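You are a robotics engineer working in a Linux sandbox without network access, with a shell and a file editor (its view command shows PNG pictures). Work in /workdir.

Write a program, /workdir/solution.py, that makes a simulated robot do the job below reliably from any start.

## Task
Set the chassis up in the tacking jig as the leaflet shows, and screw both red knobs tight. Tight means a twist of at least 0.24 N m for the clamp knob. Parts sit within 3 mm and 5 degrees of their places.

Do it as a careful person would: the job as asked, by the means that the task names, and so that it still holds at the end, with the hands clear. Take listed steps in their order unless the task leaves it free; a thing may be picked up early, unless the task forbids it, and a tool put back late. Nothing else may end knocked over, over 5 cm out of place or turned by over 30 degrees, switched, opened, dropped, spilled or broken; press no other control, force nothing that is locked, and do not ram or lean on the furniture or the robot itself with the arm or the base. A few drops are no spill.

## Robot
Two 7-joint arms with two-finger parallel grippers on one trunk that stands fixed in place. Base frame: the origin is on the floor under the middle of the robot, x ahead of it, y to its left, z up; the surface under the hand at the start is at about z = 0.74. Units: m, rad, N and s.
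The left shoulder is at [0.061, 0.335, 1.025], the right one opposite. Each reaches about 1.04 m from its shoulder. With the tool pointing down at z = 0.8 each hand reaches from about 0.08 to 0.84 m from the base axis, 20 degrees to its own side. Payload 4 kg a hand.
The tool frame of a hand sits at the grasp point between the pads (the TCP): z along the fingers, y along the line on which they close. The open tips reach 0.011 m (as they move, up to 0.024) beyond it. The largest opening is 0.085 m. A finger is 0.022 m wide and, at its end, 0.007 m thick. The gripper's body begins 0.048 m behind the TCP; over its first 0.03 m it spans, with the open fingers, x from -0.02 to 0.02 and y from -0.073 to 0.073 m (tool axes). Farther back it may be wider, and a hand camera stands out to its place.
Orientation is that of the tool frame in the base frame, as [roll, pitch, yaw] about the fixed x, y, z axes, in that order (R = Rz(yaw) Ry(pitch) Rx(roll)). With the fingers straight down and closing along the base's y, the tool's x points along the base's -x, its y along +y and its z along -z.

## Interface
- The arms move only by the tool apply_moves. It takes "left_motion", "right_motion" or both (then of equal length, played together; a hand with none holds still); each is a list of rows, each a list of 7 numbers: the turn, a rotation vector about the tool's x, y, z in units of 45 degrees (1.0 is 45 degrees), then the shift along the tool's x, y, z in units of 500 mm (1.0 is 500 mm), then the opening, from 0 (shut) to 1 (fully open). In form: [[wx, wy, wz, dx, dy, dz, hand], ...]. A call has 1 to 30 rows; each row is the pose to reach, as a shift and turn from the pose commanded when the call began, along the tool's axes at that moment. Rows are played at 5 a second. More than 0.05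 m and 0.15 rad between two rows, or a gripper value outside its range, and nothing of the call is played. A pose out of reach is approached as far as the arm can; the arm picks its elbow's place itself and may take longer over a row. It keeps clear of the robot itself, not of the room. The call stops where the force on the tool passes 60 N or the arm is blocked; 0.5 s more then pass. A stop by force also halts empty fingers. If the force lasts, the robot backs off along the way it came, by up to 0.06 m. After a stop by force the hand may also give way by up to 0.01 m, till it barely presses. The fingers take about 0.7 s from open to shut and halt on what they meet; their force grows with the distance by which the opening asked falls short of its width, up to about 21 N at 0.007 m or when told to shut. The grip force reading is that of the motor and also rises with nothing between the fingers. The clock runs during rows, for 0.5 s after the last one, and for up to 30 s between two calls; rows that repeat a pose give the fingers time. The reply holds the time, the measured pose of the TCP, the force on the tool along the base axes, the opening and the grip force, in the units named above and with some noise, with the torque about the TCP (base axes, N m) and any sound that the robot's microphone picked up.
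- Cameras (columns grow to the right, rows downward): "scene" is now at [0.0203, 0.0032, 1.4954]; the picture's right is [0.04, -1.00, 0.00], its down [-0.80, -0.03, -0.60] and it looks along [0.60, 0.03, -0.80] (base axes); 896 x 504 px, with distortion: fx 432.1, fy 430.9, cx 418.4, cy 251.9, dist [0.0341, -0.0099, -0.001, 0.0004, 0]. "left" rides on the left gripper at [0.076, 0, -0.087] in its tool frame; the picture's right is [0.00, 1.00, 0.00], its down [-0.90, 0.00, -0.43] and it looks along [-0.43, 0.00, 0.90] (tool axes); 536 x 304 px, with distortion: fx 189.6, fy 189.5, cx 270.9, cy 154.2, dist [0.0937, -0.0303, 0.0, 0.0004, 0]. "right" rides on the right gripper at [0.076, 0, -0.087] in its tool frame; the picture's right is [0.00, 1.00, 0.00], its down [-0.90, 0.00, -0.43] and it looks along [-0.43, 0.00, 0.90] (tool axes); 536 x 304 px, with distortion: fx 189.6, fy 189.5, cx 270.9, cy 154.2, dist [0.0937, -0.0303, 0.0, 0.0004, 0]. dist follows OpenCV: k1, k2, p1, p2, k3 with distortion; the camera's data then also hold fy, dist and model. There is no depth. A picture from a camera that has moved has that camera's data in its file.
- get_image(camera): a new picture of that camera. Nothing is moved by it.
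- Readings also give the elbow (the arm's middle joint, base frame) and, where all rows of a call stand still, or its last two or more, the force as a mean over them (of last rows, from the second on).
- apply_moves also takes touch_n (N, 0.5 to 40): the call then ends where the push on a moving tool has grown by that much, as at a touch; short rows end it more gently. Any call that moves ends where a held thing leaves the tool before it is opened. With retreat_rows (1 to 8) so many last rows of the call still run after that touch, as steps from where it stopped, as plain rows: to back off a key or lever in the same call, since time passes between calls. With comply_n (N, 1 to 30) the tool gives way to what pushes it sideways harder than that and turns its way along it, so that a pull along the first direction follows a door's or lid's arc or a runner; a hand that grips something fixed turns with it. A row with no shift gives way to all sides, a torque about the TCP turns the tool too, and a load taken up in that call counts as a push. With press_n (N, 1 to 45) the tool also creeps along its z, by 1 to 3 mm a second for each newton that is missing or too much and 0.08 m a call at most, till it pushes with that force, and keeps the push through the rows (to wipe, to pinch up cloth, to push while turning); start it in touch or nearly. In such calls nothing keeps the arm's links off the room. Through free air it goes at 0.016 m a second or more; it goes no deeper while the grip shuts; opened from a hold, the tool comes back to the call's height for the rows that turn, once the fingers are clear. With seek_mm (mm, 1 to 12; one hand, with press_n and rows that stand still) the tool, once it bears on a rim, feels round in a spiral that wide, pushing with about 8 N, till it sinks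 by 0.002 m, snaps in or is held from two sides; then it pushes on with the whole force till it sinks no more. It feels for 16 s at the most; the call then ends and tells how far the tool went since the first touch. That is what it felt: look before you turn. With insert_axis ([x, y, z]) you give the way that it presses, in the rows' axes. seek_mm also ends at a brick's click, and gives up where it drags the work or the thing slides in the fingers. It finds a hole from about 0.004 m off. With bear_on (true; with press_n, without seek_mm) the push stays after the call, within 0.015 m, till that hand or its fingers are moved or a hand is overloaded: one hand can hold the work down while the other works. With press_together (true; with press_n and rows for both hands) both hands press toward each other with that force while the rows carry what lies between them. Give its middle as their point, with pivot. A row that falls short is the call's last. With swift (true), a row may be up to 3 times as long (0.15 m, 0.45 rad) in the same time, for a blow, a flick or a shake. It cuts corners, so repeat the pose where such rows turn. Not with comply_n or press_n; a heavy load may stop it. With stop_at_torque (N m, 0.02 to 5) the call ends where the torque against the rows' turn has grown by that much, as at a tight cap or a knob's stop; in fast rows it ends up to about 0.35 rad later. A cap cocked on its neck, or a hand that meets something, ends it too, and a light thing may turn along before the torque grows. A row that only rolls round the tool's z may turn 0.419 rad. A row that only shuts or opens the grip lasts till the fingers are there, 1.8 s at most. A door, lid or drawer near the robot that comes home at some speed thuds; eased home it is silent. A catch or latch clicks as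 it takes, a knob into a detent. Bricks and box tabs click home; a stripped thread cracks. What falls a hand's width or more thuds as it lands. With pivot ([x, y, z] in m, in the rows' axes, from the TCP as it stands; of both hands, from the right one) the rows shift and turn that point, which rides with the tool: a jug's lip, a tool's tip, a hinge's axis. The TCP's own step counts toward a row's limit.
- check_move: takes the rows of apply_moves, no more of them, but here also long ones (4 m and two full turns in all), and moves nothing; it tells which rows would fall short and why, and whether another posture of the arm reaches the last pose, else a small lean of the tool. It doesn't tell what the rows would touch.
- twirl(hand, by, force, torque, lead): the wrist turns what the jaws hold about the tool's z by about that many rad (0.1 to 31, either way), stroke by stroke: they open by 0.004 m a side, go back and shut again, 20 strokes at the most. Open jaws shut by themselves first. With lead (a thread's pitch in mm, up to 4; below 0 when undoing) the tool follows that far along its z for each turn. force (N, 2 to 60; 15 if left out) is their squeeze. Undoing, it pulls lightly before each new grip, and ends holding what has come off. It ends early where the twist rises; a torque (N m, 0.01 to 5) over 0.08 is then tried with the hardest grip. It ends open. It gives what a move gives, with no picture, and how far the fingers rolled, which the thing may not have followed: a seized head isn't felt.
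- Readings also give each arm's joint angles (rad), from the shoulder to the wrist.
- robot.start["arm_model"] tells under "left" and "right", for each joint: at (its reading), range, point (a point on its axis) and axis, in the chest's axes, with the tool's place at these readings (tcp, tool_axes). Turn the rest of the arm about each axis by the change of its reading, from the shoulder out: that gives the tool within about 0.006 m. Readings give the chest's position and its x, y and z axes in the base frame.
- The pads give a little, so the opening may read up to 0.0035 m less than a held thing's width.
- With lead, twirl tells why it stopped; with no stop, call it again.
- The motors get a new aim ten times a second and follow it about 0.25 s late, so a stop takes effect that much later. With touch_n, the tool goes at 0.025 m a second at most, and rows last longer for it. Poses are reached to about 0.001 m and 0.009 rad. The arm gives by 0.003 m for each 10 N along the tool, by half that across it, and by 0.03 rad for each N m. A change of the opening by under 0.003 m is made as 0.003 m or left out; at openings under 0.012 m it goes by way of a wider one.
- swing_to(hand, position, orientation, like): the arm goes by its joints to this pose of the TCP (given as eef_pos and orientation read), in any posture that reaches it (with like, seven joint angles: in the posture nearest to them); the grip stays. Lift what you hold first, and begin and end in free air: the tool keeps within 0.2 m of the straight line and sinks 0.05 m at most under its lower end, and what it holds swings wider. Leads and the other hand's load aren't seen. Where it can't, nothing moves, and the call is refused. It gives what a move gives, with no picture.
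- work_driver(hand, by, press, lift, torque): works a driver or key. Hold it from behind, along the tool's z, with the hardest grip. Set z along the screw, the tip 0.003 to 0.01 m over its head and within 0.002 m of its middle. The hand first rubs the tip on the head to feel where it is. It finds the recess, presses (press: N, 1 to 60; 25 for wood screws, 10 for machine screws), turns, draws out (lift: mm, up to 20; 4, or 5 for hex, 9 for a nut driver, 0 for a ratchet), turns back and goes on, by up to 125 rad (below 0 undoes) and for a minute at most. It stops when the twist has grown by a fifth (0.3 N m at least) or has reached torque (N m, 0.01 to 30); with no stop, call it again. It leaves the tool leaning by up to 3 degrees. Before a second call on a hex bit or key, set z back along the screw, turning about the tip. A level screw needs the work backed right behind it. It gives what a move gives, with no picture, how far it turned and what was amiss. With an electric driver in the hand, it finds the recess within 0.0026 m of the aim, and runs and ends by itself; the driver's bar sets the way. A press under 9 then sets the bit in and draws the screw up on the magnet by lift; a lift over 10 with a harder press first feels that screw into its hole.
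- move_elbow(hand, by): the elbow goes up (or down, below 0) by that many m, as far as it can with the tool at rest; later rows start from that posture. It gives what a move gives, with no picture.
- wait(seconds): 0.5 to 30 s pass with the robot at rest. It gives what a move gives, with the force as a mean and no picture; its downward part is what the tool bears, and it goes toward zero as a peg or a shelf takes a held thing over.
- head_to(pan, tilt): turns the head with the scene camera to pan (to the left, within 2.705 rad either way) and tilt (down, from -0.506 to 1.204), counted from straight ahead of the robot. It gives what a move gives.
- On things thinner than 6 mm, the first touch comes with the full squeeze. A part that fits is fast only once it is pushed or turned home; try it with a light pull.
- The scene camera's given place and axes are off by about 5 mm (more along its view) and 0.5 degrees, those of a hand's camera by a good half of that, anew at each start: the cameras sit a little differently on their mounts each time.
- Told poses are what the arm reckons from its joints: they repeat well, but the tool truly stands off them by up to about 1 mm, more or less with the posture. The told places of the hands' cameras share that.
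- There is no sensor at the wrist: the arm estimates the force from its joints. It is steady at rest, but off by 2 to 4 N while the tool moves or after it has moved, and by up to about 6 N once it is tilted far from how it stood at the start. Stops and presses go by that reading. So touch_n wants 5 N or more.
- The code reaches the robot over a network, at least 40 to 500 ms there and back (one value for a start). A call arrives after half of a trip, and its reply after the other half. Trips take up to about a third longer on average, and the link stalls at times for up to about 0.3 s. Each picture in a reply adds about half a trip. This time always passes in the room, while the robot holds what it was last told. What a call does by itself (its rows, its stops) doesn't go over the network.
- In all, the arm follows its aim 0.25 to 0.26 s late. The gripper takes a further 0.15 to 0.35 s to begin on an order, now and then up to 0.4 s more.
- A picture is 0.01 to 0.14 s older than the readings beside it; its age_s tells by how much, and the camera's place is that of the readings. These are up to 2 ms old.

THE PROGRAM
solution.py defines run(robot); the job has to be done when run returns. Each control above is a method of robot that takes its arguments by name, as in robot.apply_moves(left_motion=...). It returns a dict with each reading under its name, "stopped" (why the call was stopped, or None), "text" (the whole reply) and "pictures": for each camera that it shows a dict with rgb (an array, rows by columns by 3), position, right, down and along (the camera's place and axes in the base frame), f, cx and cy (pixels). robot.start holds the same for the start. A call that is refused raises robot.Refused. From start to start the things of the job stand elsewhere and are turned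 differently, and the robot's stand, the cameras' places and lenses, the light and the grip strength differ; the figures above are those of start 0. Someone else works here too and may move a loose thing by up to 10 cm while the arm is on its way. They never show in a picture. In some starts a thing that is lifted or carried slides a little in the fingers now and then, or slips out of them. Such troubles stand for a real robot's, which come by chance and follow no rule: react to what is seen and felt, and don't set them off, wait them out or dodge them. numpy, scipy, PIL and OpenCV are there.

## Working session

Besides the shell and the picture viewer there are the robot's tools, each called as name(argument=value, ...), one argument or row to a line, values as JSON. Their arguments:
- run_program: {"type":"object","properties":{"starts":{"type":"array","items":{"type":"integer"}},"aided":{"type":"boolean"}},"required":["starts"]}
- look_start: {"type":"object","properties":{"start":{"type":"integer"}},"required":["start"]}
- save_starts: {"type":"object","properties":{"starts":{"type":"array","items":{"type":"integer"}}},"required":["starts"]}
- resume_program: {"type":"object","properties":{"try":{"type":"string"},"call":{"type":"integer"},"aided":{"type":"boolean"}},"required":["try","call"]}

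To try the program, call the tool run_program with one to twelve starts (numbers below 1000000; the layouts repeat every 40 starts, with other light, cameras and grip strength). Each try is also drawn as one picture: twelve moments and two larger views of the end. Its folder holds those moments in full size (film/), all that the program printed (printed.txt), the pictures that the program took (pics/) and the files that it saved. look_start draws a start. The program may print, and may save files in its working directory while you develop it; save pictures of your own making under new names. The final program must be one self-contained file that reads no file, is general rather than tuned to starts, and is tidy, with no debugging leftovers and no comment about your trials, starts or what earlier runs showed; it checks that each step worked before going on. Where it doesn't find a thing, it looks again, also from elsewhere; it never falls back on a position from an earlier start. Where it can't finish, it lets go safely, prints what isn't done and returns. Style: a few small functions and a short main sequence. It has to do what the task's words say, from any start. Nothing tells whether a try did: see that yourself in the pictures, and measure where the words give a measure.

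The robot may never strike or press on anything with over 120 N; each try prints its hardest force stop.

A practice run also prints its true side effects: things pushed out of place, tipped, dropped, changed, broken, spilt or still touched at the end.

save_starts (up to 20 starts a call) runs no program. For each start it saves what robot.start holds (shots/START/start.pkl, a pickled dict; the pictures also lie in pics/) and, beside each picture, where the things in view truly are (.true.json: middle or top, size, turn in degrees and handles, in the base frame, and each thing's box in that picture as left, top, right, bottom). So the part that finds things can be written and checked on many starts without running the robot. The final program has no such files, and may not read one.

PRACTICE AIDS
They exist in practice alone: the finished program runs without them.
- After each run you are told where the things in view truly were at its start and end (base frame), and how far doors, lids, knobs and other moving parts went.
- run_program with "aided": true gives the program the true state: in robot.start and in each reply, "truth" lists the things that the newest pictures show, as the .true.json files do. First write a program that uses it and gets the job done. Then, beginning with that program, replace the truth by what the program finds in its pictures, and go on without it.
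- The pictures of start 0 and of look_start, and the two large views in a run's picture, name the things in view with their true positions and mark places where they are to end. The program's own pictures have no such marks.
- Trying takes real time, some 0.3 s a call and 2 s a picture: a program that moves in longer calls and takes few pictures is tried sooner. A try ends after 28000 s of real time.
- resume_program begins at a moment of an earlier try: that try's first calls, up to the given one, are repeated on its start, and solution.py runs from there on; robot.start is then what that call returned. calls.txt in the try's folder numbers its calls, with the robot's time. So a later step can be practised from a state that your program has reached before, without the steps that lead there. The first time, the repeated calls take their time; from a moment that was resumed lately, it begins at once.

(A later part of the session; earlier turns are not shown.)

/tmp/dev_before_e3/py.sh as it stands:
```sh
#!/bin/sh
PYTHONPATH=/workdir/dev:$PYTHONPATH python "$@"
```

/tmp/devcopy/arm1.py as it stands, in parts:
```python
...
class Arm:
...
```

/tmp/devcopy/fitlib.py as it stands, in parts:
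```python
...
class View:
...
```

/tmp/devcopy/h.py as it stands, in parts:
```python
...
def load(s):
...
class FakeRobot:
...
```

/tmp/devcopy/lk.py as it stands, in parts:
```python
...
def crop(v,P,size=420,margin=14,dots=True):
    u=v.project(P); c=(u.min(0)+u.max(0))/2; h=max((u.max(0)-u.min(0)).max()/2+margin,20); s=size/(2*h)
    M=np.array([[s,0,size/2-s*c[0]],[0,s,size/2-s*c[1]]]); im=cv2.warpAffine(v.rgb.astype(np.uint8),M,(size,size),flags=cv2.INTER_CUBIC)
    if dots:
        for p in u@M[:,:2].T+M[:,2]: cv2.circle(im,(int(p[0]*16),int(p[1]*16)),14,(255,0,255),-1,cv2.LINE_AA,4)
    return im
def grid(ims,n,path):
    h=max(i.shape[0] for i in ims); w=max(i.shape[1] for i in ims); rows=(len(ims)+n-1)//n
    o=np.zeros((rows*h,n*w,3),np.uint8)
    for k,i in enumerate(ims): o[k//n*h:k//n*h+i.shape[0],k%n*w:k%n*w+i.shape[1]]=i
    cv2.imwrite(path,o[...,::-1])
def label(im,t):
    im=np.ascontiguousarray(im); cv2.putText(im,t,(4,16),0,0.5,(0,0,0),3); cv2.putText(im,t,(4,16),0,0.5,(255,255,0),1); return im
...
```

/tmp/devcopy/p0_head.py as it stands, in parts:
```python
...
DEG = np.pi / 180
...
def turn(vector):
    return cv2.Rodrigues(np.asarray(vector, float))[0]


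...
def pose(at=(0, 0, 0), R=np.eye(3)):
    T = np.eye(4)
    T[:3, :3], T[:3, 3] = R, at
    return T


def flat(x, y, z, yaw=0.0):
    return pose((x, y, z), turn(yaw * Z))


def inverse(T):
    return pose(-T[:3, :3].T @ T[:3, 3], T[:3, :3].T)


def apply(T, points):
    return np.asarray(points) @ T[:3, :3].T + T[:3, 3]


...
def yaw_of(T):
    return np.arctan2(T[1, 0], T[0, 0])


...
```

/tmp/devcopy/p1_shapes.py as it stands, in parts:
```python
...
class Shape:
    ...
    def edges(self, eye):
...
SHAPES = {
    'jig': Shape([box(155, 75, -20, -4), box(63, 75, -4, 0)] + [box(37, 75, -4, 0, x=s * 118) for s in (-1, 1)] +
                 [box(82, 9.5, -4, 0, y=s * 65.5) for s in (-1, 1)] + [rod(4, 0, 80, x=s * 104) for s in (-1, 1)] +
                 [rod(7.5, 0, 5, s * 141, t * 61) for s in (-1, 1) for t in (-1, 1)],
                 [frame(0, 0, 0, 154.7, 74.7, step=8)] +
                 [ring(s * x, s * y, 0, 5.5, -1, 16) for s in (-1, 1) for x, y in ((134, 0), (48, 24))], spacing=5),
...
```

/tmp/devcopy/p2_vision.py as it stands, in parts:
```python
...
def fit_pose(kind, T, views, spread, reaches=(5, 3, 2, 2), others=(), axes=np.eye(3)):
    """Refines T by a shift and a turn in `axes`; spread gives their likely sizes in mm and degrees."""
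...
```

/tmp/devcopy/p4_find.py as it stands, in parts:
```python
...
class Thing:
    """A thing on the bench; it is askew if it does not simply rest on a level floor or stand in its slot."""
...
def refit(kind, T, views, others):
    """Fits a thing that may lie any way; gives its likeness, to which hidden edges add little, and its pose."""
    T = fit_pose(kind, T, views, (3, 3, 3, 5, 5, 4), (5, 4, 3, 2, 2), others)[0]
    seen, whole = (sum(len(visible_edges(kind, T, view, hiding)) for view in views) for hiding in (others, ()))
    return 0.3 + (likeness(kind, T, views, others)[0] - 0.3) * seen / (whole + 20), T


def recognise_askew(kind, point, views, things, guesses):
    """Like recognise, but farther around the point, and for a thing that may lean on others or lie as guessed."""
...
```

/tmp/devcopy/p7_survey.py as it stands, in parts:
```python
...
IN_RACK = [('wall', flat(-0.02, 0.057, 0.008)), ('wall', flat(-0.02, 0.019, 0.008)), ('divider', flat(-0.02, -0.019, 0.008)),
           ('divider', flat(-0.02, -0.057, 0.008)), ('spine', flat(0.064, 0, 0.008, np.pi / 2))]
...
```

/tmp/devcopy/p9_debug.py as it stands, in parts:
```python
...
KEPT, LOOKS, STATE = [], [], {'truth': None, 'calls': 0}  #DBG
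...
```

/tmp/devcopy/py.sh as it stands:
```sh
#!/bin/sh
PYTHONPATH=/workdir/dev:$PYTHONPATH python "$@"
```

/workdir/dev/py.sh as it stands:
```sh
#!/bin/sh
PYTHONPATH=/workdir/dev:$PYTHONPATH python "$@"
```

```bash
cd /workdir/dev; tail -40 ../runs/032_start65/log.txt | cut -c1-260; ls ../runs/032_start65 | head; cat smoke.py; cat t28.py
```

```text
[82] again boss 0.75 [-0.1  -0.04 -0.34] tilt 0 2 
[82] PLAN boss left 0.08 lean [-0.  0.] head -45 [-0.  -0.   1.5] swing 0 from [ 0.37 -0.05  0.75] to [0.64 0.05 0.77] seat 716.4
[82] down [ 0.16 -0.23  0.11] None
[82] gap 0.0161 [-0.2  0.8  2.8]
[83] hold 0.94 [-0.    0.17 -0.  ][-0. -0. -0.] 0.0161 
[83] jig [-0.35 -0.35 -0.02] 0.0937 bias [-0.2  -1.12  0.01]
[84] hold 0.92 [0.02 0.02 0.  ][ 0. -0. -0.] 0.0161 
[84] jig [-0.44 -0.29 -0.1 ] 0.0949 bias [-0.34 -0.98  0.03]
[84] lower [-0.   -0.19 -3.02] [ 0.14  0.03 -0.09] [-0.3  0.7  1.5] False
[86] SEAT boss 0.89 [-0.38 -0.32  0.31][-0.3  0.1  0. ] | 0.88 [-0.26 -0.38  0.59][-1.1  1.5  0. ] 
[88] again wall 1.0 [-0.11 -0.08 -0.07] tilt 0 2 
[88] PLAN wall left 3.09 lean [15. 15.] head -4 [-12.   0.  19.] swing 0 from [0.67 0.4  0.77] to [0.62 0.17 0.77] seat 751.9
[88] down [-0.36  0.4  -0.33] None
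[88] gap 0.0021 [0.2 0.6 1.7]
[89] hold 0.88 [-0.   -0.18  0.  ][-0.   0.   0.2] 0.0021 
[89] jig [-0.64 -0.27  0.61] 0.1081 bias [-0.23 -1.07  0.41]
[89] channel [ 0.17 -0.38  0.66] 0.0478
[90] hold 0.96 [0.22 0.04 0.  ][ 0. -0. -0.] 0.0021 
[90] jig [-0.8  -0.27  0.52] 0.1131 bias [-0.43 -0.99  0.4 ]
[90] channel [ 0.06 -0.27  0.6 ] 0.0407
[90] lower [-0.11  0.28 23.8 ] [-0.19 -0.31  0.23] [0.5 2.  0.8] True
[90] seek [-1.62  0.2  17.28] [1.  1.6 2.4] stopped in row 3 (left hand): it sank and bears again, or is held from two sides; the commanded pose is now the measured one
[90] seek [-4.95  0.67 17.35] [2.9 0.9 0.8] stopped in row 3 (left hand): it sank and bears again, or is held from two sides; the commanded pose is now the measured one
[92] INSPECT 0.93 [ 2.21 -0.89 -9.97][ 0.  -7.9 -0.2] 
[93] hold 0.77 [-0.01 -0.03 -0.  ][ 0.   0.  -0.2] 0.0021 
[93] jig [-0.68 -0.29  0.11] 0.0521 bias [-0.3  -1.05  0.32]
[93] channel [-1.88  0.23  0.4 ] 0.4939
[94] hold 0.69 [-0.01  0.03 -0.  ][ 0.   0.  -0.1] 0.0021 
[94] jig [-0.6  -0.27  0.11] 0.0499 bias [-0.25 -1.08  0.14]
[94] channel [-2.05  0.18  0.51] 0.5714
[94] lower [ 0.13  0.63 -1.67] [0.13 0.1  0.25] [0.4 0.4 3.6] False
[94] PRESS wall [-0.68 -0.68] 
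[96] again wall 0.99 [-0.02  0.04  0.15] tilt 0 2 
[96] PLAN wall left 3.08 lean [22.5 22.5] head -4 [-8.  0. 22.] swing 0 from [0.67 0.44 0.77] to [0.62 0.03 0.77] seat 848.1
[96] down [ 0.7  -0.46 -0.15] None
[96] gap 0.0021 [0.1 1.4 1.8]
[96] TROUBLE the wall slipped out of the fingers 864.8 809.0
[100] ASKEW wall 0.68 [611.09 383.96 782.46] [ 0.    0.17 -0.99] True trace [667.28 402.39 758.  ] 
[104] ASKEW wall 0.76 [638.03 247.9  741.39] [-0.    0.28  0.96] True trace [654.3  299.39 758.  ] 
[104] DRAW wall [638.03 247.9  741.39] [-10.35  38.64   0.  ] -345.3346
calls.txt
film
film.png
log.txt
pics
printed.txt
solution.py
# kinematic stand-in: control flow and routes only, vision is stubbed
from lk import *
import h
LOG=[]
h.log=lambda *a:LOG.append(a); h.keep=lambda *a:None; h.end_log=lambda c:None
def start_log(cell): STATE['cell']=cell
h.start_log=start_log
class Kin:
    class Refused(Exception): pass
    def __init__(s,st):
        s.start=FakeRobot(st).start; s.time=0; s.calls=0; s.arm={k:Arm(s,k) for k in ('left','right')}; s.T={k:a.T.copy() for k,a in s.arm.items()}; s.gap=dict(left=.085,right=.085); s.j7={k:a.joints[6] for k,a in s.arm.items()}; s.worst=1
    def reply(s,stopped=None):
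        r=dict(stopped=stopped,text='',time=round(s.time,1)); s.calls+=1
        for k,T in s.T.items(): r.update({k+'_eef_pos':T[:3,3],k+'_orientation':Rotation.from_matrix(T[:3,:3]).as_euler('xyz'),k+'_finger_gap':s.gap[k],k+'_joint angles':EASY_POSTURE[:6]+[s.j7[k]],k+'_ft_force':[0,0,0]})
        return r
    def apply_moves(s,left_motion=None,right_motion=None,**o):
        k='left' if left_motion else 'right'; rows=np.array(left_motion or right_motion); assert len(rows)<=30; T0=last=s.T[k]; a=s.arm[k]
        for r in rows:
            T=T0@pose(r[3:6]*.5,turn(r[:3]*45*DEG))
            if np.linalg.norm((T-last)[:3,3])>0.05 or np.linalg.norm(turn_of(T[:3,:3].T@last[:3,:3]))>0.15: raise s.Refused('row too long')
            last=T; s.j7[k]+=wrap(-a.sign*a.posture(T)[2]-s.j7[k]); s.worst=min(s.worst,a.elbow_lead(T))
            if abs(s.j7[k])>3.05: print('   j7 limit',k,T[:3,3])
        s.T[k]=shifted(last,-Z*0.004*('seek_mm' in o)+Z*0.008*(o.get('touch_n')==10 and not STATE['cell'].arms[k=='right'].load)); s.gap[k]=rows[-1,6]*WIDE if rows[-1,6]>0 else STATE['width']; s.time+=0.2*len(rows)+0.7
        return s.reply()
    def swing_to(s,hand,position,orientation,like): s.T[hand]=pose(position,tool_axes(0)); s.j7[hand]=0.35; return s.reply()
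    def twirl(s,hand,**o): return s.reply('the twist at the wrist rose to the torque asked for')
    def get_image(s,camera):
        p=dict(s.start['pictures'][camera])
        if camera!='scene': C=s.T[camera]@inverse(s.arm[camera].tool_from_camera); p.update(position=C[:3,3],right=C[:3,0],down=C[:3,1],along=C[:3,2])
        return {'pictures':{camera:p}}
take0=h.take
def take(cell,part,plan): STATE['width']=plan.width; take0(cell,part,plan)
h.take=take
h.fit_pose=lambda kind,T,*a,**k:(T,0.9)
h.recognise=lambda kind,spot,*a:(0.9,min(STATE['cell'].loose(kind),key=lambda p:np.linalg.norm(p.middle[:2]-spot)).T)
for a in sys.argv[1:]:
    things=[Thing(k,T) for k,T in (pickle.load(open(f'/tmp/things{a}.pkl','rb')))]
    h.search_bench=lambda *a:(1,things[0].T); h.calibrate=lambda v,T:(T,1)
    def find_missing(cell,views): cell.things=things
    h.find_missing=find_missing; LOG.clear(); r=Kin(int(a)%40); t0=time.time(); print(a,end=' '); h.run(r)
    print('   sim',round(r.time),'calls',r.calls,'lead',round(r.worst,3),'cpu',round(time.time()-t0),'stops',sum(l[0]=='PLAN' and 'stop' in [x for x in l if isinstance(x,str)] for l in LOG),flush=True)
    for l in LOG:
        if l[0]=='CRASH': print(l[1])
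from lk import *
import h
h.log=lambda *a:print('   ',*a)
def show(name):
    def f(cell,part,*a): print('   ->',name,part.kind,[(round(x.cost,2),x.arm.side) if isinstance(x,Plan) else x[:3,3] if isinstance(x,np.ndarray) and x.shape==(4,4) else x for x in a])
    return f
h.transfer=show('transfer'); h.hand_over=show('hand_over'); h.press_on=lambda *a:print('   press',a[1],a[3])
def go(run,i,kind,T,askew=True,drop=0.08):
    cell,V=cell_at(run,i); del V; p=Thing(kind,T,askew)
    cell.things=[t for t in cell.things if t.placed or t.kind!=kind or np.linalg.norm((t.middle-p.middle)[:2])>drop]+[p]
    k,goal,entry=open_seats(cell)[0]; t0=time.time(); print(run,kind,k,p.on_side,p.on_head)
    try: advance(cell,k,goal,entry)
    except Trouble as e: print('   T',e)
    print('   ',round(time.time()-t0),'s',flush=True)
def at(kind,mid,yaw,roll=0,pitch=0):
    R=turn(yaw*DEG*Z)@turn(pitch*DEG*Y)@turn(roll*DEG*X); return pose(np.array(mid)-R@SHAPES[kind].middle,R)
go('019_start18',101,'bar',at('bar',(0.778,-0.203,0.757),55,88,10))
go('019_start10',101,'wall',at('wall',(0.678,0.19,0.759),8))
go('019_start10',101,'wall',at('wall',(0.678,0.19,0.759),8,180))
go('019_start10',101,'wall',at('wall',(0.67,0.176,0.741),0,90))
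go('019_start10',101,'wall',at('wall',(0.67,0.02,0.809),3,90))
go('019_start15',49,'channel',at('channel',(0.494,0.136,0.772),109,-9,3))
go('019_start26',53,'channel',at('channel',(0.636,-0.029,0.818),83,0,-30))
go('019_start25',66,'channel',at('channel',(0.62,0.101,0.788),90))
go('019_start24',176,'washer',at('washer',(0.636,-0.123,0.762),0),False)
```

```bash
cd /workdir/dev; ls ../runs/032_start65/pics | tail -24; tail -12 ../runs/032_start65/calls.txt | cut -c1-200; cat h.py; cat t34.py; grep cal ../runs/032_start65/log.txt; grep large ../runs/032_start65/log.txt; cat ../runs/032_start65/printed.txt
```

```text
383_left.json
383_left.png
385_left.json
385_left.png
398_left.json
398_left.png
400_left.json
400_left.png
409_left.json
409_left.png
411_left.json
411_left.png
413_left.json
413_left.png
415_left.json
415_left.png
418_left.json
418_left.png
420_left.json
420_left.png
422_left.json
422_left.png
424_left.json
424_left.png
367 876.2 s apply_moves
368 876.4 s get_image
369 878.7 s apply_moves
370 878.9 s get_image
371 913.4 s apply_moves
372 913.6 s get_image
373 915.9 s apply_moves
374 916.1 s get_image
375 920.5 s apply_moves
376 920.6 s get_image
377 923.0 s apply_moves
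378 923.2 s get_image
import pickle,json,time,sys,glob,os
sys.path.insert(0,'/workdir/dev')
from show import sheet
exec(compile(''.join(open(f).read() for f in sorted(glob.glob('/workdir/dev/p[0-9]_*.py'))),'/workdir/solution_dev.py','exec'))
open('/workdir/solution_dev.py','w').write(''.join(open(f).read() for f in sorted(glob.glob('/workdir/dev/p[0-9]_*.py'))))
np.set_printoptions(precision=3,suppress=True,linewidth=170)
NAMES={'chassis channel':'channel','spine plate':'spine','vented end wall':'wall','arched divider':'divider','copper backing bar':'bar','locating pin':'pin','weld boss':'boss','heel post':'post','clamp strap':'strap','thick washer':'washer','clamp knob':'knob'}
STARTS=[0,5,7,9,10,15,18,22,24,25,26,38,39]
def load(s):
    f=[f for f in sorted(glob.glob(f'/workdir/runs/01[0-2]_start{s}/shots.pkl'))][-1]
    S=pickle.load(open(f,'rb')); mounts={k:np.zeros(6) for k in ('left','right','scene')}
    V=[]; truth=[]
    for p in S:
        v=View(p,mounts[p['side']],p['T'],p['gap']); v.side=p['side']; v.tag=p['tag']; V.append(v)
        for t in p['truth'] or []:
            k=NAMES.get(t['name'],t['name'])
            if not any(u['kind']==k and np.allclose(u['centre'],t['centre'],atol=0.004) for u in truth): truth.append(dict(t,kind=k))
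    return V,truth
def overlay(v,P,scale=4,margin=10,size=None):
    u=v.project(P); lo=np.maximum(u.min(0)-margin,0).astype(int); hi=np.minimum(u.max(0)+margin,v.size).astype(int)
    if size: scale=size/max(hi-lo)
    im=cv2.resize(v.rgb[lo[1]:hi[1],lo[0]:hi[0]].astype(np.uint8),None,fx=scale,fy=scale,interpolation=cv2.INTER_CUBIC)
    for p in (u-lo+.5)*scale-.5: cv2.circle(im,(int(p[0]*16),int(p[1]*16)),14,(255,0,255),-1,cv2.LINE_AA,4)
    return im
def loadcal(s):
    V,truth=load(s); out,m=pickle.load(open(f'/tmp/cal{s}.pkl','rb'))
    for v in V: v.mount[:]=m[v.side]
    return V,truth,out
def rect(v,o,ex,ey,w,h,res=0.001,step=0.05):
    a=np.arange(-w/2,w/2,res); b=np.arange(-h/2,h/2,res); A,B=np.meshgrid(a,b)
    im=sample(v.rgb,v.project(np.array(o)+A[...,None]*ex+B[...,None]*ey)).astype(np.uint8)
    for k in range(-20,21):
        x=int(round((k*step+w/2)/res)); y=int(round((k*step+h/2)/res)); c=(255,0,0) if k==0 else (0,255,255)
        if 0<=x<im.shape[1]: im[::5,x]=c
        if 0<=y<im.shape[0]: im[y,::5]=c
    return im
class FakeRobot:
    def __init__(s,st): s.start=pickle.load(open(f'/workdir/shots/{st}/start.pkl','rb'))
from lk import *
V,K,jig=looks('032_start49'); ims=[]
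for i,kind,T,tag in K:
    if kind=='pin' and i+1 in (50,52,54,198,200,230,231,234,261,264,269,272,314,316):
        P=apply(T,SHAPES[kind].edges(apply(inverse(T),V[i].eye))[:,:3])
        ims+=[label(crop(V[i],P,250,margin=40,dots=False),f'{i+1} {tag}'),crop(V[i],P,250,margin=40)]
grid(ims,6,'/workdir/v/a.png')
[5] cal left [619.61  98.39 759.76] -89.9901 0.9959 [-0.72  2.54 -3.91 -1.15  4.54  1.91]
[10] cal right [620.58  98.59 760.03] -90.1518 0.9744 [2.55 0.15 3.24 6.86 0.67 1.35]
[26] large leaflet 0.54 [0.82 0.11] -90
[26] large bin 0.65 [ 0.92 -0.47] -93
[26] large rack 0.63 [0.69 0.38] -4
[26] large block 0.71 [ 0.73 -0.2 ] -90
[26] large channel 0.59 [0.39 0.39] 85
Looking again: the fingers did not get hold of the bar
Looking again: the wall slipped out of the fingers
```

```bash
cd /workdir/dev; cat > t36.py <<'E'
from lk import *
def pic(run,n,side,mount):
    j=json.load(open(f'/workdir/runs/{run}/pics/{n}_{side}.json')); j['rgb']=cv2.imread(f'/workdir/runs/{run}/pics/{n}_{side}.png')[...,::-1]
    v=View(j,mount); a=Arm(FakeRobot(25),side); v.tool=v.told@a.tool_from_camera; return v
m=np.array([-0.72,2.54,-3.91,-1.15,4.54,1.91])/1000
V=[pic('032_start65',n,'left',m) for n in (409,411,413,415,418,420,422,424)]
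if __name__=='__main__':
    grid([label(cv2.resize(v.rgb.astype(np.uint8),None,fx=1.3,fy=1.3,interpolation=cv2.INTER_CUBIC),str(i)) for i,v in enumerate(V[:6])],2,'/workdir/v/a.png')
E
./py.sh t36.py; head -c 600 ../runs/032_start65/pics/409_left.json
```

```text
{"position": [0.6039, 0.3785, 0.9814], "right": [-0.5538, -0.8326, -0.0005], "down": [-0.8082, 0.5375, 0.2405], "along": [-0.1999, 0.1336, -0.9706], "f": 189.6, "cx": 270.9, "cy": 154.2, "fy": 189.5, "dist": [0.0937, -0.0303, 0.0, 0.0004, 0], "model": "radial", "age_s": 0.092}
```

View /workdir/v/a.png

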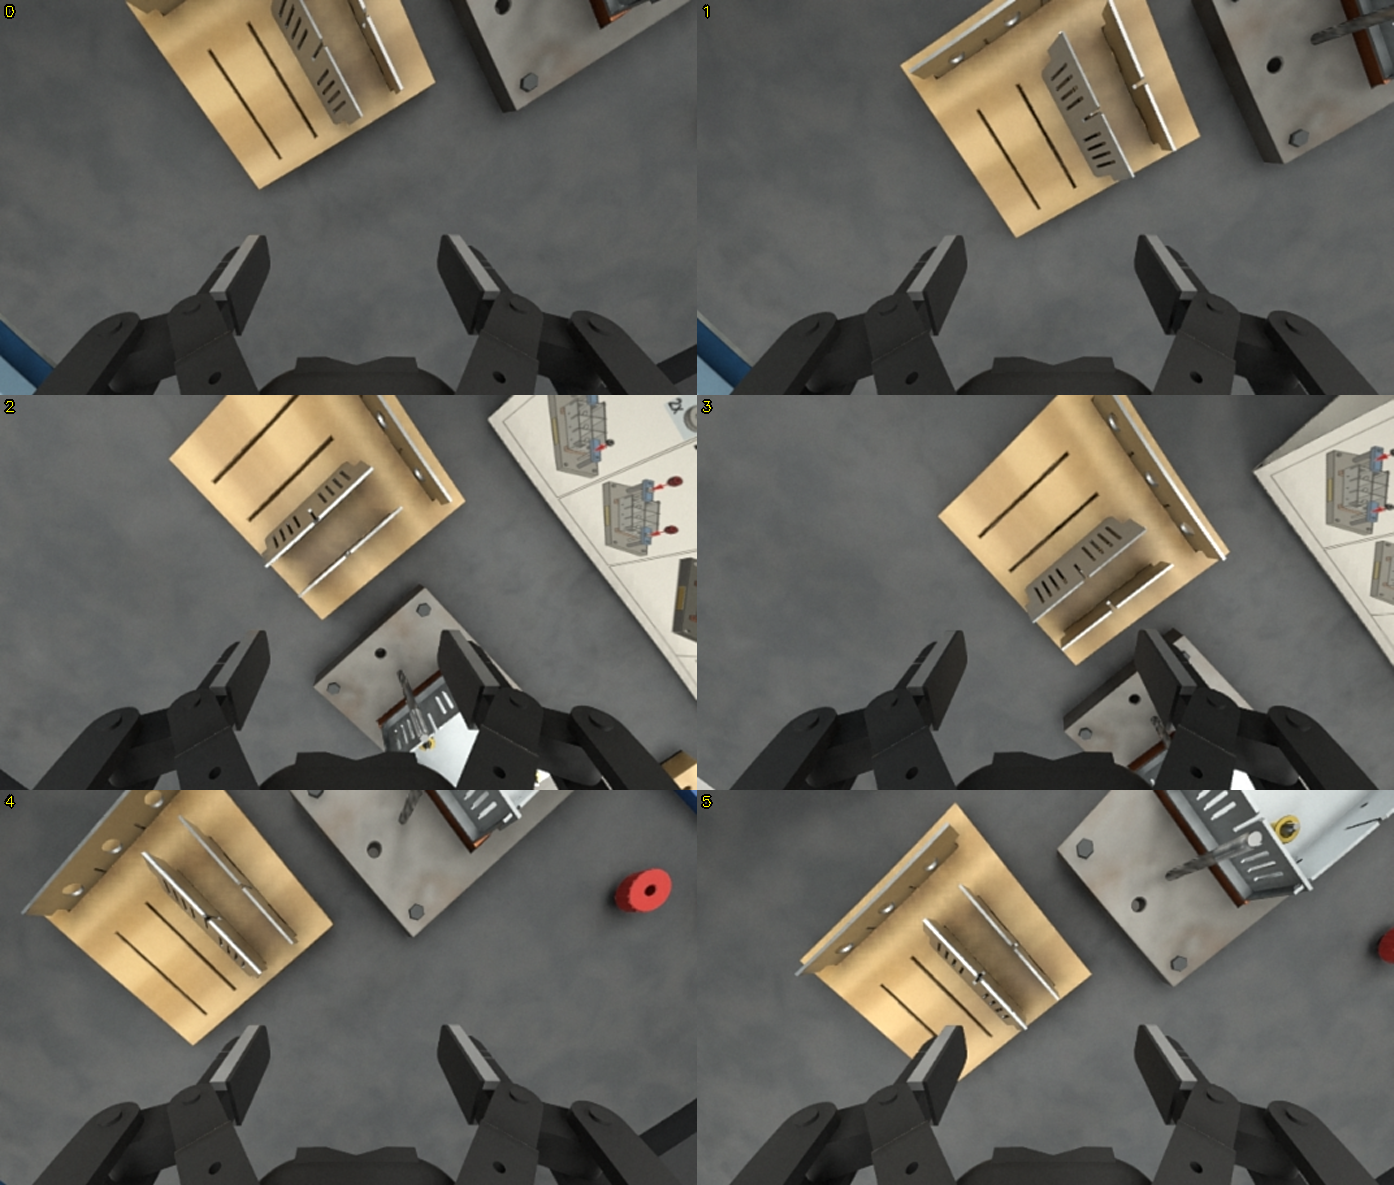

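```bash
cd /workdir/dev; cat > t37.py <<'E'
from t36 import *
import h
jig=flat(0.620,0.0985,0.76,-90.07*DEG)
rack=Thing('rack',fit_pose('rack',flat(0.69,0.38,0.74,-4*DEG),V,(6,6,0,0,0,3),(9,7,5,3,2,2))[0]); print(rack.T[:3,3],yaw_of(rack.T)/DEG)
things=[Thing('jig',jig),rack]+[Thing(k,rack.T@T) for k,T in IN_RACK[2:]]+[Thing('channel',jig@flat(0,0,0.008))]
point=np.array([0.66728,0.40239,0.758])
if __name__=='__main__':
    t0=time.time(); s,T=recognise_askew('wall',point,V[:4],things,[]); print(s,Thing('wall',T).middle,T[2,:3],time.time()-t0)
    for sc,P in STATE['found'][:12]: print(round(sc,2),Thing('wall',P).middle,P[2,:3],round(yaw_of(P)/DEG))
    for k,(sc,P) in enumerate(STATE['found']):
        if np.linalg.norm(Thing('wall',P).middle-(0.668,0.373,0.774))<0.012: print('near',k,round(sc,2),Thing('wall',P).middle,P[2,:3],round(yaw_of(P)/DEG)); 
        if k>300: break
    best=max((refit('wall',pose(np.array((0.668,y,0.774))-turn(-4*DEG*Z)@turn(r*DEG*X)@SHAPES['wall'].middle,turn(-4*DEG*Z)@turn(r*DEG*X)),V[:4],things) for r in range(10,50,10) for y in (0.365,0.37,0.375)),key=lambda f:f[0])
    print(best[0],Thing('wall',best[1]).middle,best[1][2,:3],yaw_of(best[1])/DEG)
    ims=[]
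    for P in (T,best[1]):
        ims+=[crop(v,apply(P,SHAPES['wall'].edges(apply(inverse(P),v.eye))[:,:3]),340) for v in V[:4]]
    grid(ims,4,'/workdir/v/a.png')
E
./py.sh t37.py
```

```text
[0.69  0.382 0.74 ] -3.518136278112122
0.7118410779115416 [0.707 0.469 0.778] [-0.014  0.153 -0.988] 56.65653729438782
0.74 [0.607 0.418 0.773] [ 0.  0. -1.] -95
0.74 [0.607 0.418 0.773] [ 0.  0. -1.] 85
0.7 [0.687 0.474 0.773] [ 0.  0. -1.] 175
0.7 [0.687 0.474 0.773] [ 0.  0. -1.] -5
0.68 [0.595 0.346 0.755] [ 0.     0.131 -0.991] 85
0.64 [0.595 0.35  0.768] [ 0.242  0.251 -0.937] 80
0.63 [0.595 0.37  0.755] [ 0.     0.259 -0.966] 85
0.61 [0.595 0.418 0.754] [ 0.     0.383 -0.924] 90
0.59 [0.611 0.426 0.758] [ 0.     0.383 -0.924] -95
0.59 [0.603 0.374 0.773] [ 0.  0. -1.] 90
0.59 [0.603 0.374 0.773] [ 0.  0. -1.] -90
0.58 [0.603 0.334 0.787] [ 0.375  0.121 -0.919] 80
near 54 0.46 [0.667 0.374 0.775] [0.    0.609 0.793] -5
near 101 0.42 [0.659 0.374 0.772] [ 0.     0.5   -0.866] 175
near 232 0.37 [0.659 0.374 0.772] [ 0.     0.609 -0.793] 180
0.7923591452160479 [0.667 0.365 0.772] [-0.003  0.225  0.974] -3.537751253643934
```

View /workdir/v/a.png

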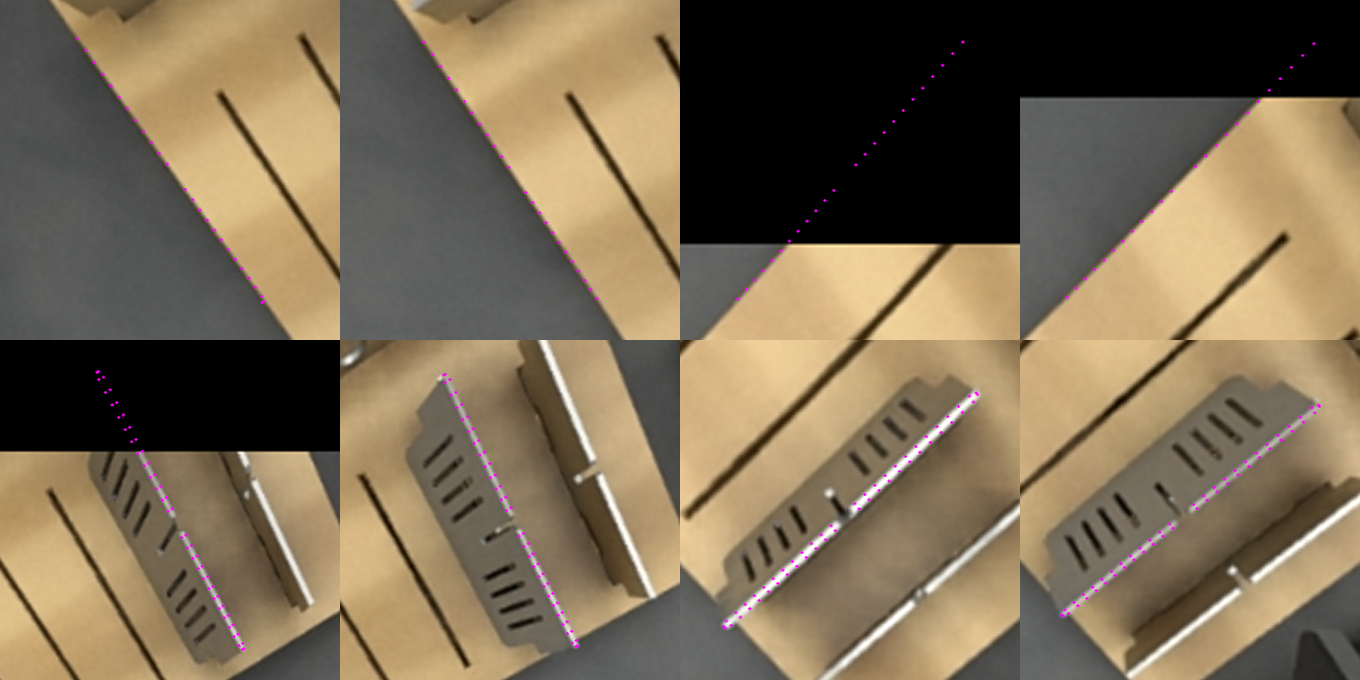

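```bash
cd /workdir/runs; for d in 019* 02* 03*; do [ -f $d/looks.pkl ] && grep -H ASKEW $d/log.txt | sed -e 's/  */ /g' -e 's/\[ /[/g' -e 's/\/log.txt:/ /' | cut -c1-170; done | awk '{print}' | head -120; du -sh /workdir/runs; nproc; free -g
```

```text
019_start10 [104] ASKEW wall 0.74 [699.18 136.65 757.25] [-0.02 0.99 -0.13] trace [684.3 190.7 740. ] TRUE [-22.2 53.3 1.8] t0
019_start10 [124] ASKEW wall 0.83 [661.76 136.12 757.25] [-0. 0.99 0.1 ] trace [699.18 136.65 760.17] TRUE [15.2 53.9 1.7] t0
019_start10 [144] ASKEW wall 0.59 [665.45 136.15 757.52] [-0.05 0.99 0.15] trace [661.76 136.12 760.17] TRUE [11.6 53.9 1.5] t0
019_start10 [164] ASKEW wall 0.74 [661.69 136.26 757.13] [-0.02 0.99 0.11] trace [665.45 136.15 760.17] TRUE [15.3 53.7 1.9] t0
019_start10 [184] ASKEW wall 0.77 [661.66 136.3 757. ] [0.01 0.99 0.11] trace [661.69 136.26 760.17] TRUE [15.3 53.7 2. ] t0
019_start24 [112] ASKEW divider 0.9 [594.41 124.57 760.39] [0.36 0.93 -0.01] trace [595.15 136.32 759.9 ] TRUE [-0.4 0.4 0.6] t90
019_start24 [247] ASKEW washer 0.75 [636.05 -123.14 760.91] [0.02 0.06 1. ] trace [636.15 -122.9 759.9 ] TRUE [-0. 0.1 1.1] t0
019_start24 [277] ASKEW washer 0.74 [636.19 -123.29 761.33] [0.03 0.03 1. ] trace [636.35 -122.83 759.9 ] TRUE [-0.2 0.3 0.7] t0
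019_start24 [281] ASKEW washer 0.75 [636.13 -123.13 761.33] [0.01 0.06 1. ] trace [636.15 -122.9 759.9 ] TRUE [-0.1 0.1 0.7] t0
019_start24 [285] ASKEW washer 0.47 [606.88 142.36 759.08] [-0.18 0.31 0.93] trace [646.38 73.71 769.9 ] TRUE [29.1 -265.4 2.9] t0
019_start24 [315] ASKEW washer 0.39 [628.91 78.31 800.36] [-0.56 -0.67 0.5 ] trace [607.42 141.99 764.9 ] TRUE [7.1 -201.3 -38.4] t0
019_start24 [319] ASKEW washer 0.76 [636.22 -123.22 761.01] [-0.01 0.03 1. ] trace [636.35 -122.83 759.9 ] TRUE [-0.2 0.2 1. ] t0
019_start25 [111] ASKEW channel 0.42 [745.6 43. 767.2] [0. 0.13 0.99] trace [740.81 1.09 740. ] TRUE [-125.6 58. 20.8] t0
019_start25 [169] ASKEW channel 0.43 [745.51 43.1 766.63] [0. 0.12 0.99] trace [740.55 1.02 740. ] TRUE [-125.5 57.9 21.4] t0
019_start25 [207] ASKEW channel 0.43 [745.56 43.72 766.71] [0.01 0.12 0.99] trace [740.55 1.02 740. ] TRUE [-125.6 57.3 21.3] t0
019_start26 [110] ASKEW channel 0.45 [748.75 -107.51 769.07] [-0.11 0.19 0.98] trace [756.45 -155.56 740. ] TRUE [-112.7 78.5 48.9] t30
019_start26 [146] ASKEW channel 0.44 [748.03 -102.61 770.85] [0. 0.21 0.98] trace [756.45 -155.56 740. ] TRUE [-112. 73.6 47.2] t30
020_start10 [80] ASKEW bar 0.59 [517.36 56.41 776.25] [0.72 0.61 -0.32] True trace [608.99 27.5 760.07] TRUE [-15.4 7.6 -30.3] t0
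020_start10 [118] ASKEW bar 0.89 [526.98 -151.22 748.09] [-0.01 0.04 1. ] False trace [524.56 -141.86 740. ] TRUE [-1. -0.8 -2.1] t0
020_start10 [130] ASKEW pin 0.5 [476.87 -0.83 744.78] [-0.06 0.92 -0.39] True trace [513.86 -24.12 740. ] TRUE [0.1 -1.2 2.2] t101
020_start10 [208] ASKEW pin 0.49 [725.56 -93.58 767.43] [0.02 0.97 -0.24] True trace [674.34 -81.49 760.07] TRUE [0.4 -3.4 -0.4] t101
020_start10 [314] ASKEW channel 0.81 [516.4 186.42 760.2 ] [0. -0.01 1. ] True trace [517.99 185.52 740. ] TRUE [-1.4 0.6 -0.2] t0
020_start10 [330] ASKEW boss 0.52 [519.44 -37.38 746.63] [0.09 -0.05 0.99] False trace [520.88 -41.96 740. ] TRUE [0.6 -2.6 1.4] t90
020_start10 [346] ASKEW boss 0.37 [603.86 -68.61 757.96] [-0.09 0.99 -0.1 ] True trace [615.85 -45.41 760.07] TRUE [42.1 116.6 20. ] t0
020_start10 [376] ASKEW wall 0.88 [705.04 336.59 758.96] [-0.01 1. 0. ] True trace [699.49 308.25 780. ] TRUE [-1. -0.6 0. ] t90
020_start10 [380] ASKEW wall 0.88 [704.88 336.59 759.28] [-0. 1. 0.01] True trace [665.04 336.59 758. ] TRUE [-0.9 -0.6 -0.3] t90
020_start10 [384] ASKEW wall 0.89 [704.71 336.45 759.67] [0. 1. -0.] True trace [664.88 336.59 758. ] TRUE [-0.7 -0.5 -0.7] t90
020_start10 [406] ASKEW wall 0.71 [704.71 336.35 759.56] [-0. 1. -0.] True trace [664.88 336.59 760.73] TRUE [-0.7 -0.3 -0.6] t90
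020_start10 [410] ASKEW wall 0.89 [704.72 336.25 759.8 ] [-0. 1. -0.01] True trace [699.49 308.25 740. ] TRUE [-0.7 -0.3 -0.8] t90
020_start10 [414] ASKEW wall 0.77 [697.56 381.73 766.38] [-0. 0.14 0.99] True trace [696.41 384.34 740. ] TRUE [-1.6 2.3 0.6] t0
020_start10 [434] ASKEW wall 0.89 [704.17 336.29 759.57] [-0. 1. -0.01] True trace [670.07 316.45 758. ] TRUE [-1.2 -0.3 -0.6] t90
020_start10 [440] ASKEW wall 0.89 [703.76 340.99 759.37] [-0. 1. -0.01] True trace [704.06 336.25 758. ] TRUE [-0.8 0. -0.4] t90
020_start10 [462] ASKEW wall 0.88 [703.77 341.01 759.26] [-0. 1. -0.] True trace [704.06 336.25 758. ] TRUE [-0.8 -0. -0.3] t90
020_start10 [466] ASKEW wall 0.88 [703.72 341.08 759.61] [0. 1. -0.01] True trace [670.07 316.45 758. ] TRUE [-0.7 -0.1 -0.6] t90
020_start10 [470] ASKEW wall 0.9 [703.91 340.98 759.38] [-0. 1. -0.01] True trace [671. 406.32 758. ] TRUE [-0.9 0. -0.4] t90
020_start10 [492] ASKEW wall 0.91 [703.83 341.06 759.52] [0.01 1. 0.02] True trace [697.56 381.73 758. ] TRUE [-0.8 -0.1 -0.5] t90
020_start10 [514] ASKEW wall 0.85 [703.92 340.93 759.01] [-0. 1. -0.01] True trace [710.19 405.98 758. ] TRUE [-0.9 0.1 -0. ] t90
020_start10 [518] ASKEW wall 0.9 [703.95 341.2 759.62] [0.01 1. -0. ] True trace [676.19 386.19 780. ] TRUE [-0.9 -0.2 -0.6] t90
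020_start10 [522] ASKEW wall 0.85 [703.62 340.93 759.68] [0. 1. -0.03] True trace [707.46 281.03 758. ] TRUE [-0.6 0.1 -0.7] t90
020_start10 [564] ASKEW wall 0.85 [703.39 341.42 759.82] [-0.01 1. -0.02] True trace [746.65 280.7 758. ] TRUE [-0.4 0.6 -0.8] t90
020_start10 [568] ASKEW wall 0.61 [647.02 321.48 777.43] [0. 0.04 -1. ] True trace [712.65 260.9 758. ] TRUE [56. 20.5 -18.4] t90
020_start10 [574] ASKEW wall 0.87 [703.59 342. 759.19] [-0.01 1. -0.01] True trace [647.02 321.48 758. ] TRUE [-0.6 0. -0.2] t90
020_start10 [596] ASKEW wall 0.87 [703.54 341.83 759.56] [-0. 1. -0.01] True trace [647.02 321.48 758. ] TRUE [-0.5 0.2 -0.6] t90
020_start10 [600] ASKEW wall 0.53 [651.65 338.67 759.44] [-0.01 1. -0. ] True trace [635.14 348.46 740. ] TRUE [51.3 3.3 -0.4] t90
020_start10 [604] ASKEW wall 0.51 [645.03 312.6 742.43] [0.01 -0.01 1. ] True trace [601.14 328.66 740. ] TRUE [58. 29.4 16.6] t90
020_start10 [642] ASKEW wall 0.73 [640.9 352.01 781.16] [-0. -0.05 -1. ] True trace [653.15 391.21 758. ] TRUE [62.1 -10. -22.2] t90
020_start10 [648] ASKEW wall 0.89 [703.7 341.97 759.24] [-0.01 1. 0. ] True trace [640.9 352.01 758. ] TRUE [-0.7 0. -0.2] t90
020_start10 [670] ASKEW wall 0.89 [703.5 341.9 759.71] [-0. 1. 0.01] True trace [640.9 352.01 758. ] TRUE [-0.5 0.1 -0.7] t90
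020_start10 [674] ASKEW wall 0.83 [703.29 341.57 760.01] [0. 1. -0.03] True trace [689.61 265.92 758. ] TRUE [-0.3 0.4 -1. ] t90
020_start10 [678] ASKEW wall 0.9 [703.79 341.54 759.4 ] [-0. 1. -0.01] True trace [763.13 373.81 758. ] TRUE [-0.8 0.5 -0.4] t90
020_start10 [716] ASKEW wall 0.67 [642.66 345.1 782.96] [-0. -0.06 -1. ] True trace [647.02 421.74 740. ] TRUE [60.3 -3.1 -24. ] t90
020_start10 [720] ASKEW wall 0.56 [633.36 298.08 778.04] [0.64 0.46 -0.62] True trace [578.09 333.68 740. ] TRUE [69.6 43.9 -19. ] t90
020_start10 [724] ASKEW wall 0.83 [703.33 341.53 759.83] [0. 1. -0.02] True trace [685.88 268.66 758. ] TRUE [-0.3 0.5 -0.8] t90
020_start10 [762] ASKEW wall 0.86 [703.43 341.61 760.11] [0. 1. -0.02] True trace [683.48 296.45 758. ] TRUE [-0.4 0.4 -1.1] t90
020_start10 [766] ASKEW wall 0.89 [703.55 341.68 759.04] [-0. 1. -0.01] True trace [706.09 359.04 758. ] TRUE [-0.5 0.3 -0. ] t90
020_start10 [770] ASKEW wall 0.9 [703.78 341.65 759.27] [-0. 1. -0.] True trace [671.82 398.38 758. ] TRUE [-0.8 0.3 -0.3] t90
020_start10 [808] ASKEW wall 0.59 [626.82 326.8 782.84] [0.67 0.42 -0.6 ] True trace [571.97 364.21 740. ] TRUE [76.2 15.2 -23.8] t90
020_start15 [32] ASKEW bar 0.84 [481.45 -77.8 746.2 ] [0. 0.01 1. ] False trace [437.58 -27.53 740. ] TRUE [-0.5 0.8 -0.2] t0
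020_start15 [38] ASKEW bar 0.78 [510.2 -17.76 744.17] [-0. -0.04 -1. ] True trace [524.04 -26.91 740. ] TRUE [-0.2 -0.2 1.8] t180
020_start15 [50] ASKEW bar 0.69 [619.35 -22.71 761.45] [0.04 -0.04 -1. ] True trace [620.22 -22.92 755.77] 
020_start15 [62] ASKEW pin 0.48 [532.41 -232.6 749.8 ] [0.08 1. -0.03] False trace [553.36 -204.7 740. ] 
020_start15 [98] ASKEW pin 0.67 [625.87 -28.26 789.74] [-0.06 0.16 0.99] True trace [625.98 -26.45 767.77] 
020_start15 [112] ASKEW channel 0.81 [424.8 201.6 760.3] [-0. -0. 1.] True trace [427.54 204.64 740. ] 
020_start15 [148] ASKEW boss 0.74 [507.16 -136.73 748. ] [-0.01 0.01 -1. ] False trace [502.42 -139.69 740. ] TRUE [-1.2 0.7 0. ] t0
020_start15 [160] ASKEW boss 0.66 [644.01 -0.18 779.78] [-0.06 0. 1. ] True trace [643.7 1.11 780. ] TRUE [-0. 2.2 -1.8] t0
020_start15 [182] ASKEW divider 0.78 [569.69 215.04 761.32] [-0. 0.27 -0.96] True trace [585.74 143.48 759.77] TRUE [4.3 26. -20.3] t90
020_start15 [188] ASKEW divider 0.88 [573.97 238.82 741.64] [0. 1. -0.01] True trace [570.97 215.7 740. ] TRUE [0. 2.2 -0.6] t90
020_start15 [194] ASKEW divider 0.85 [574.21 246.59 741.85] [-0. 1. 0.] True trace [574.12 238.77 740. ] TRUE [-0.2 2.4 -0.8] t90
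020_start15 [216] ASKEW divider 0.87 [575.62 243.62 741.32] [0. 1. 0.] True trace [574.39 246.79 740. ] TRUE [-0.6 2.4 -0.3] t90
020_start15 [220] ASKEW divider 0.89 [542.95 253.11 742.6 ] [0. 1. 0.02] True trace [536.98 253.97 740. ] TRUE [0.1 1.9 -1.6] t90
020_start15 [226] ASKEW divider 0.89 [546.21 253.1 741.71] [0. 1. 0.01] True trace [543.16 253.05 740. ] TRUE [-0.2 1.9 -0.7] t90
020_start15 [248] ASKEW divider 0.88 [553.88 261.43 741.86] [0. 1. 0.] True trace [546.34 252.99 740. ] TRUE [0.1 1.6 -0.9] t90
020_start18 [76] ASKEW wall 0.83 [637.96 125.14 741.31] [0. 1. -0.] True trace [640.12 91.65 759.91] TRUE [1. -1.1 -0.3] t90
020_start18 [80] ASKEW wall 0.91 [606.4 144.63 741.36] [-0. 1. -0.] True trace [603.31 145.14 740. ] TRUE [0.6 -1.6 -0.4] t90
020_start18 [93] ASKEW wall 0.79 [635.68 270.52 773.8 ] [0.37 -0. 0.93] True trace [651.72 271.76 758. ] TRUE [0.3 -1.5 0.2] t22
020_start18 [107] ASKEW divider 0.73 [698.57 153.82 758.65] [0. 0.03 1. ] True trace [686.4 150.93 740. ] TRUE [-9.6 -1.8 0.4] t0
020_start18 [125] ASKEW divider 0.88 [692.39 160.42 741.61] [0.01 1. 0.02] True trace [689.67 185.57 758. ] TRUE [0.6 -1.4 -0.6] t90
020_start18 [129] ASKEW divider 0.88 [657.4 150.43 741.7 ] [0. 1. 0.01] True trace [653.75 150.06 740. ] TRUE [0.6 -1.4 -0.7] t90
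020_start18 [135] ASKEW divider 0.88 [659.22 150.15 742.2 ] [0. 1. 0.02] True trace [657.47 150.3 740. ] TRUE [0.8 -1.1 -1.2] t90
020_start18 [157] ASKEW divider 0.88 [660.83 149.85 742.03] [0. 1. 0.02] True trace [659.39 150.03 740. ] TRUE [0.2 -0.8 -1. ] t90
020_start18 [161] ASKEW divider 0.88 [623.99 149.62 742.24] [-0. 1. 0.03] True trace [620.83 149.85 740. ] TRUE [0. -0.6 -1.2] t90
020_start18 [167] ASKEW divider 0.89 [625.39 159.31 741.68] [0. 1. 0.02] True trace [623.92 149.55 740. ] TRUE [0.6 -1.3 -0.7] t90
020_start18 [195] ASKEW divider 0.87 [626.87 152.88 741.79] [0. 1. 0.01] True trace [625.42 159.12 740. ] TRUE [0.1 -0.9 -0.8] t90
020_start25 [86] ASKEW wall 0.81 [641.99 288.35 758.32] [-0. -0.03 1. ] True trace [645.29 288.07 740. ] TRUE [1. -0.4 0.7] t0
020_start25 [128] ASKEW wall 0.56 [495.92 -3.49 767.62] [-0.01 0.31 -0.95] True trace [450.6 -12.23 740. ] TRUE [119.1 119.5 3.4] t90
020_start25 [150] ASKEW wall 0.57 [494.38 -4.79 766.3 ] [-0. 0.36 -0.93] True trace [450.6 -12.23 740. ] TRUE [120.6 120.8 4.7] t90
020_start25 [190] ASKEW wall 0.57 [464.45 30.42 766.78] [0. 0.35 -0.94] True trace [456.72 57.5 740. ] TRUE [150.5 85.6 4.2] t90
020_start25 [194] ASKEW wall 0.72 [610.41 385.42 782.52] [-0. 0.14 -0.99] True trace [670.43 405.41 758. ] TRUE [62.6 56.6 -15.5] t0
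020_start25 [200] ASKEW wall 0.72 [605.83 391.32 782.52] [-0. 0.03 -1. ] True trace [609.16 385.33 758. ] TRUE [67.2 50.7 -15.5] t0
020_start25 [206] ASKEW wall 0.55 [667.95 365.09 804.96] [-0. 0.07 -1. ] True trace [605.98 391.35 758. ] TRUE [5. 76.9 -38. ] t0
020_start25 [228] ASKEW wall 0.55 [659.41 366.86 802.88] [-0.02 -0. -1. ] True trace [605.98 391.35 758. ] TRUE [13.6 75.1 -35.9] t0
020_start25 [232] ASKEW wall 0.63 [439.07 -103.64 769.67] [0. -0.04 -1. ] True trace [493.18 -67.79 740. ] TRUE [175.9 219.6 1.3] t90
020_start25 [238] ASKEW wall 0.6 [454.85 -127.52 768.62] [-0. 0.33 -0.94] True trace [439.07 -103.64 740. ] TRUE [160.2 243.5 2.4] t90
020_start26 [36] ASKEW bar 0.86 [441.54 -38.31 746.65] [0. 1. -0.02] False trace [507.6 -12.42 740. ] TRUE [0.5 0.3 1.3] t90
020_start26 [240] ASKEW bar 0.77 [594.44 -223.97 764.01] [0.24 0.96 0.13] True trace [583.75 -227.78 740. ] TRUE [0.6 1. -2. ] t103
020_start38 [46] ASKEW bar 0.88 [772.34 -411.58 746.66] [-0. -0.03 -1. ] False trace [773.19 -410.92 740. ] TRUE [1.7 -0.4 -0.7] t0
020_start38 [58] ASKEW bar 0.37 [619.45 -21.69 750.84] [-0.01 0.1 1. ] True trace [602.36 -22.13 755.74] TRUE [-120.5 -20.3 -2.8] t90
020_start38 [140] ASKEW pin 0.53 [581.44 -179.46 749.57] [-0. 1. 0.06] False trace [572.26 -153.29 740. ] TRUE [0.6 -0.5 -1.6] t90
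020_start38 [192] ASKEW post 0.73 [582.05 174.75 768.96] [0.12 0.99 0.01] True trace [581.41 184.03 759.74] TRUE [-1.1 -0.7 0. ] t90
020_start38 [208] ASKEW post 0.57 [739.89 -147.65 766.95] [-0.03 1. 0.02] True trace [746.27 -123.7 740. ] TRUE [1.1 -1.4 0.1] t90
020_start38 [222] ASKEW strap 0.8 [621.53 154.78 812.2 ] [0. -0.01 1. ] True trace [621.57 154.61 780. ] TRUE [-1.5 0.2 0.8] t0
020_start38 [236] ASKEW strap 0.91 [597.01 -205.83 745.23] [0.01 0.06 -1. ] False trace [595.51 -205.44 740. ] TRUE [24. 360.8 67.8] t0
020_start38 [248] ASKEW washer 0.6 [697.93 -327.33 768.52] [-0. 0.06 1. ] True trace [698.36 -274.96 766. ] TRUE [-0.9 61.3 -2.5] t31
020_start38 [276] ASKEW washer 0.72 [582.38 154.18 761.14] [-0.01 -0. 1. ] False trace [581.63 153.51 759.74] TRUE [-1.4 -0.2 0.9] t0
020_start38 [346] ASKEW washer 0.71 [582.3 154.17 761.32] [0. -0. 1.] False trace [582.24 154.11 759.74] TRUE [-1.3 -0.2 0.7] t0
020_start38 [350] ASKEW washer 0.76 [582.3 154.3 762.02] [0. -0.03 1. ] False trace [653.91 123.98 769.74] TRUE [-1.3 -0.3 -0. ] t0
020_start38 [402] ASKEW washer 0.72 [582.27 154.13 761.66] [-0. 0.01 1. ] False trace [582.24 154.11 759.74] TRUE [-1.3 -0.1 0.3] t0
020_start38 [406] ASKEW washer 0.72 [582.43 154.35 761.65] [-0.01 0.03 1. ] False trace [653.91 123.98 769.74] TRUE [-1.4 -0.3 0.3] t0
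020_start38 [410] ASKEW washer 0.68 [582.3 153.93 761.48] [-0.02 0.06 1. ] False trace [557.96 193.61 764.74] TRUE [-1.3 0.1 0.5] t0
020_start38 [438] ASKEW washer 0.78 [650.95 -270.14 743.29] [-0.03 -0.04 1. ] False trace [646.14 -198.56 740. ] TRUE [-69.9 424.1 18.7] t0
020_start38 [464] ASKEW washer 0.74 [651.07 -270.11 742.73] [0.01 -0.02 1. ] True trace [646.14 -198.56 740. ] TRUE [-70.1 424.1 19.3] t0
020_start38 [468] ASKEW washer 0.69 [582.03 154.02 761.47] [-0.01 -0.03 1. ] False trace [588.37 223.84 740. ] TRUE [-1. -0. 0.5] t0
020_start38 [472] ASKEW washer 0.67 [581.94 154.18 761.04] [0. 0.01 1. ] False trace [660.04 193.71 759.74] TRUE [-0.9 -0.2 1. ] t0
020_start38 [526] ASKEW washer 0.43 [666.32 -210.02 748.5 ] [-0. 1. -0.01] True trace [652.27 -128.82 740. ] TRUE [-85.3 364. 13.5] t0
020_start38 [530] ASKEW washer 0.7 [582.35 154.23 761.72] [0. -0.04 1. ] False trace [624.83 98.55 769.74] TRUE [-1.3 -0.2 0.3] t0
020_start38 [534] ASKEW washer 0.49 [660.18 115.7 805.66] [-0.04 0.99 -0.11] True trace [696.5 68.42 740. ] TRUE [-79.2 38.3 -43.7] t0
020_start38 [582] ASKEW washer 0.37 [668.44 -314.38 740.93] [0. 1. -0.1] True trace [688.73 -254.11 758. ] TRUE [-87.4 468.4 21.1] t0
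020_start38 [586] ASKEW washer 0.59 [582.49 153.92 761.1 ] [0.01 0.03 1. ] False trace [513.32 166.31 740. ] TRUE [-1.5 0.1 0.9] t0
020_start38 [590] ASKEW washer 0.72 [582.24 154.29 761.56] [0.01 0.06 1. ] False trace [584.98 136.18 759.74] TRUE [-1.2 -0.3 0.4] t0
020_start38 [638] ASKEW washer 0.29 [557.57 -104.97 747.49] [0. 1. 0.08] True trace [577.22 -186.35 740. ] TRUE [23.4 259. 14.5] t0
9.0G	/workdir/runs
2
               total        used        free      shared  buff/cache   available
Mem:               3           0           3           0           0           3
Swap:              0           0           0
```

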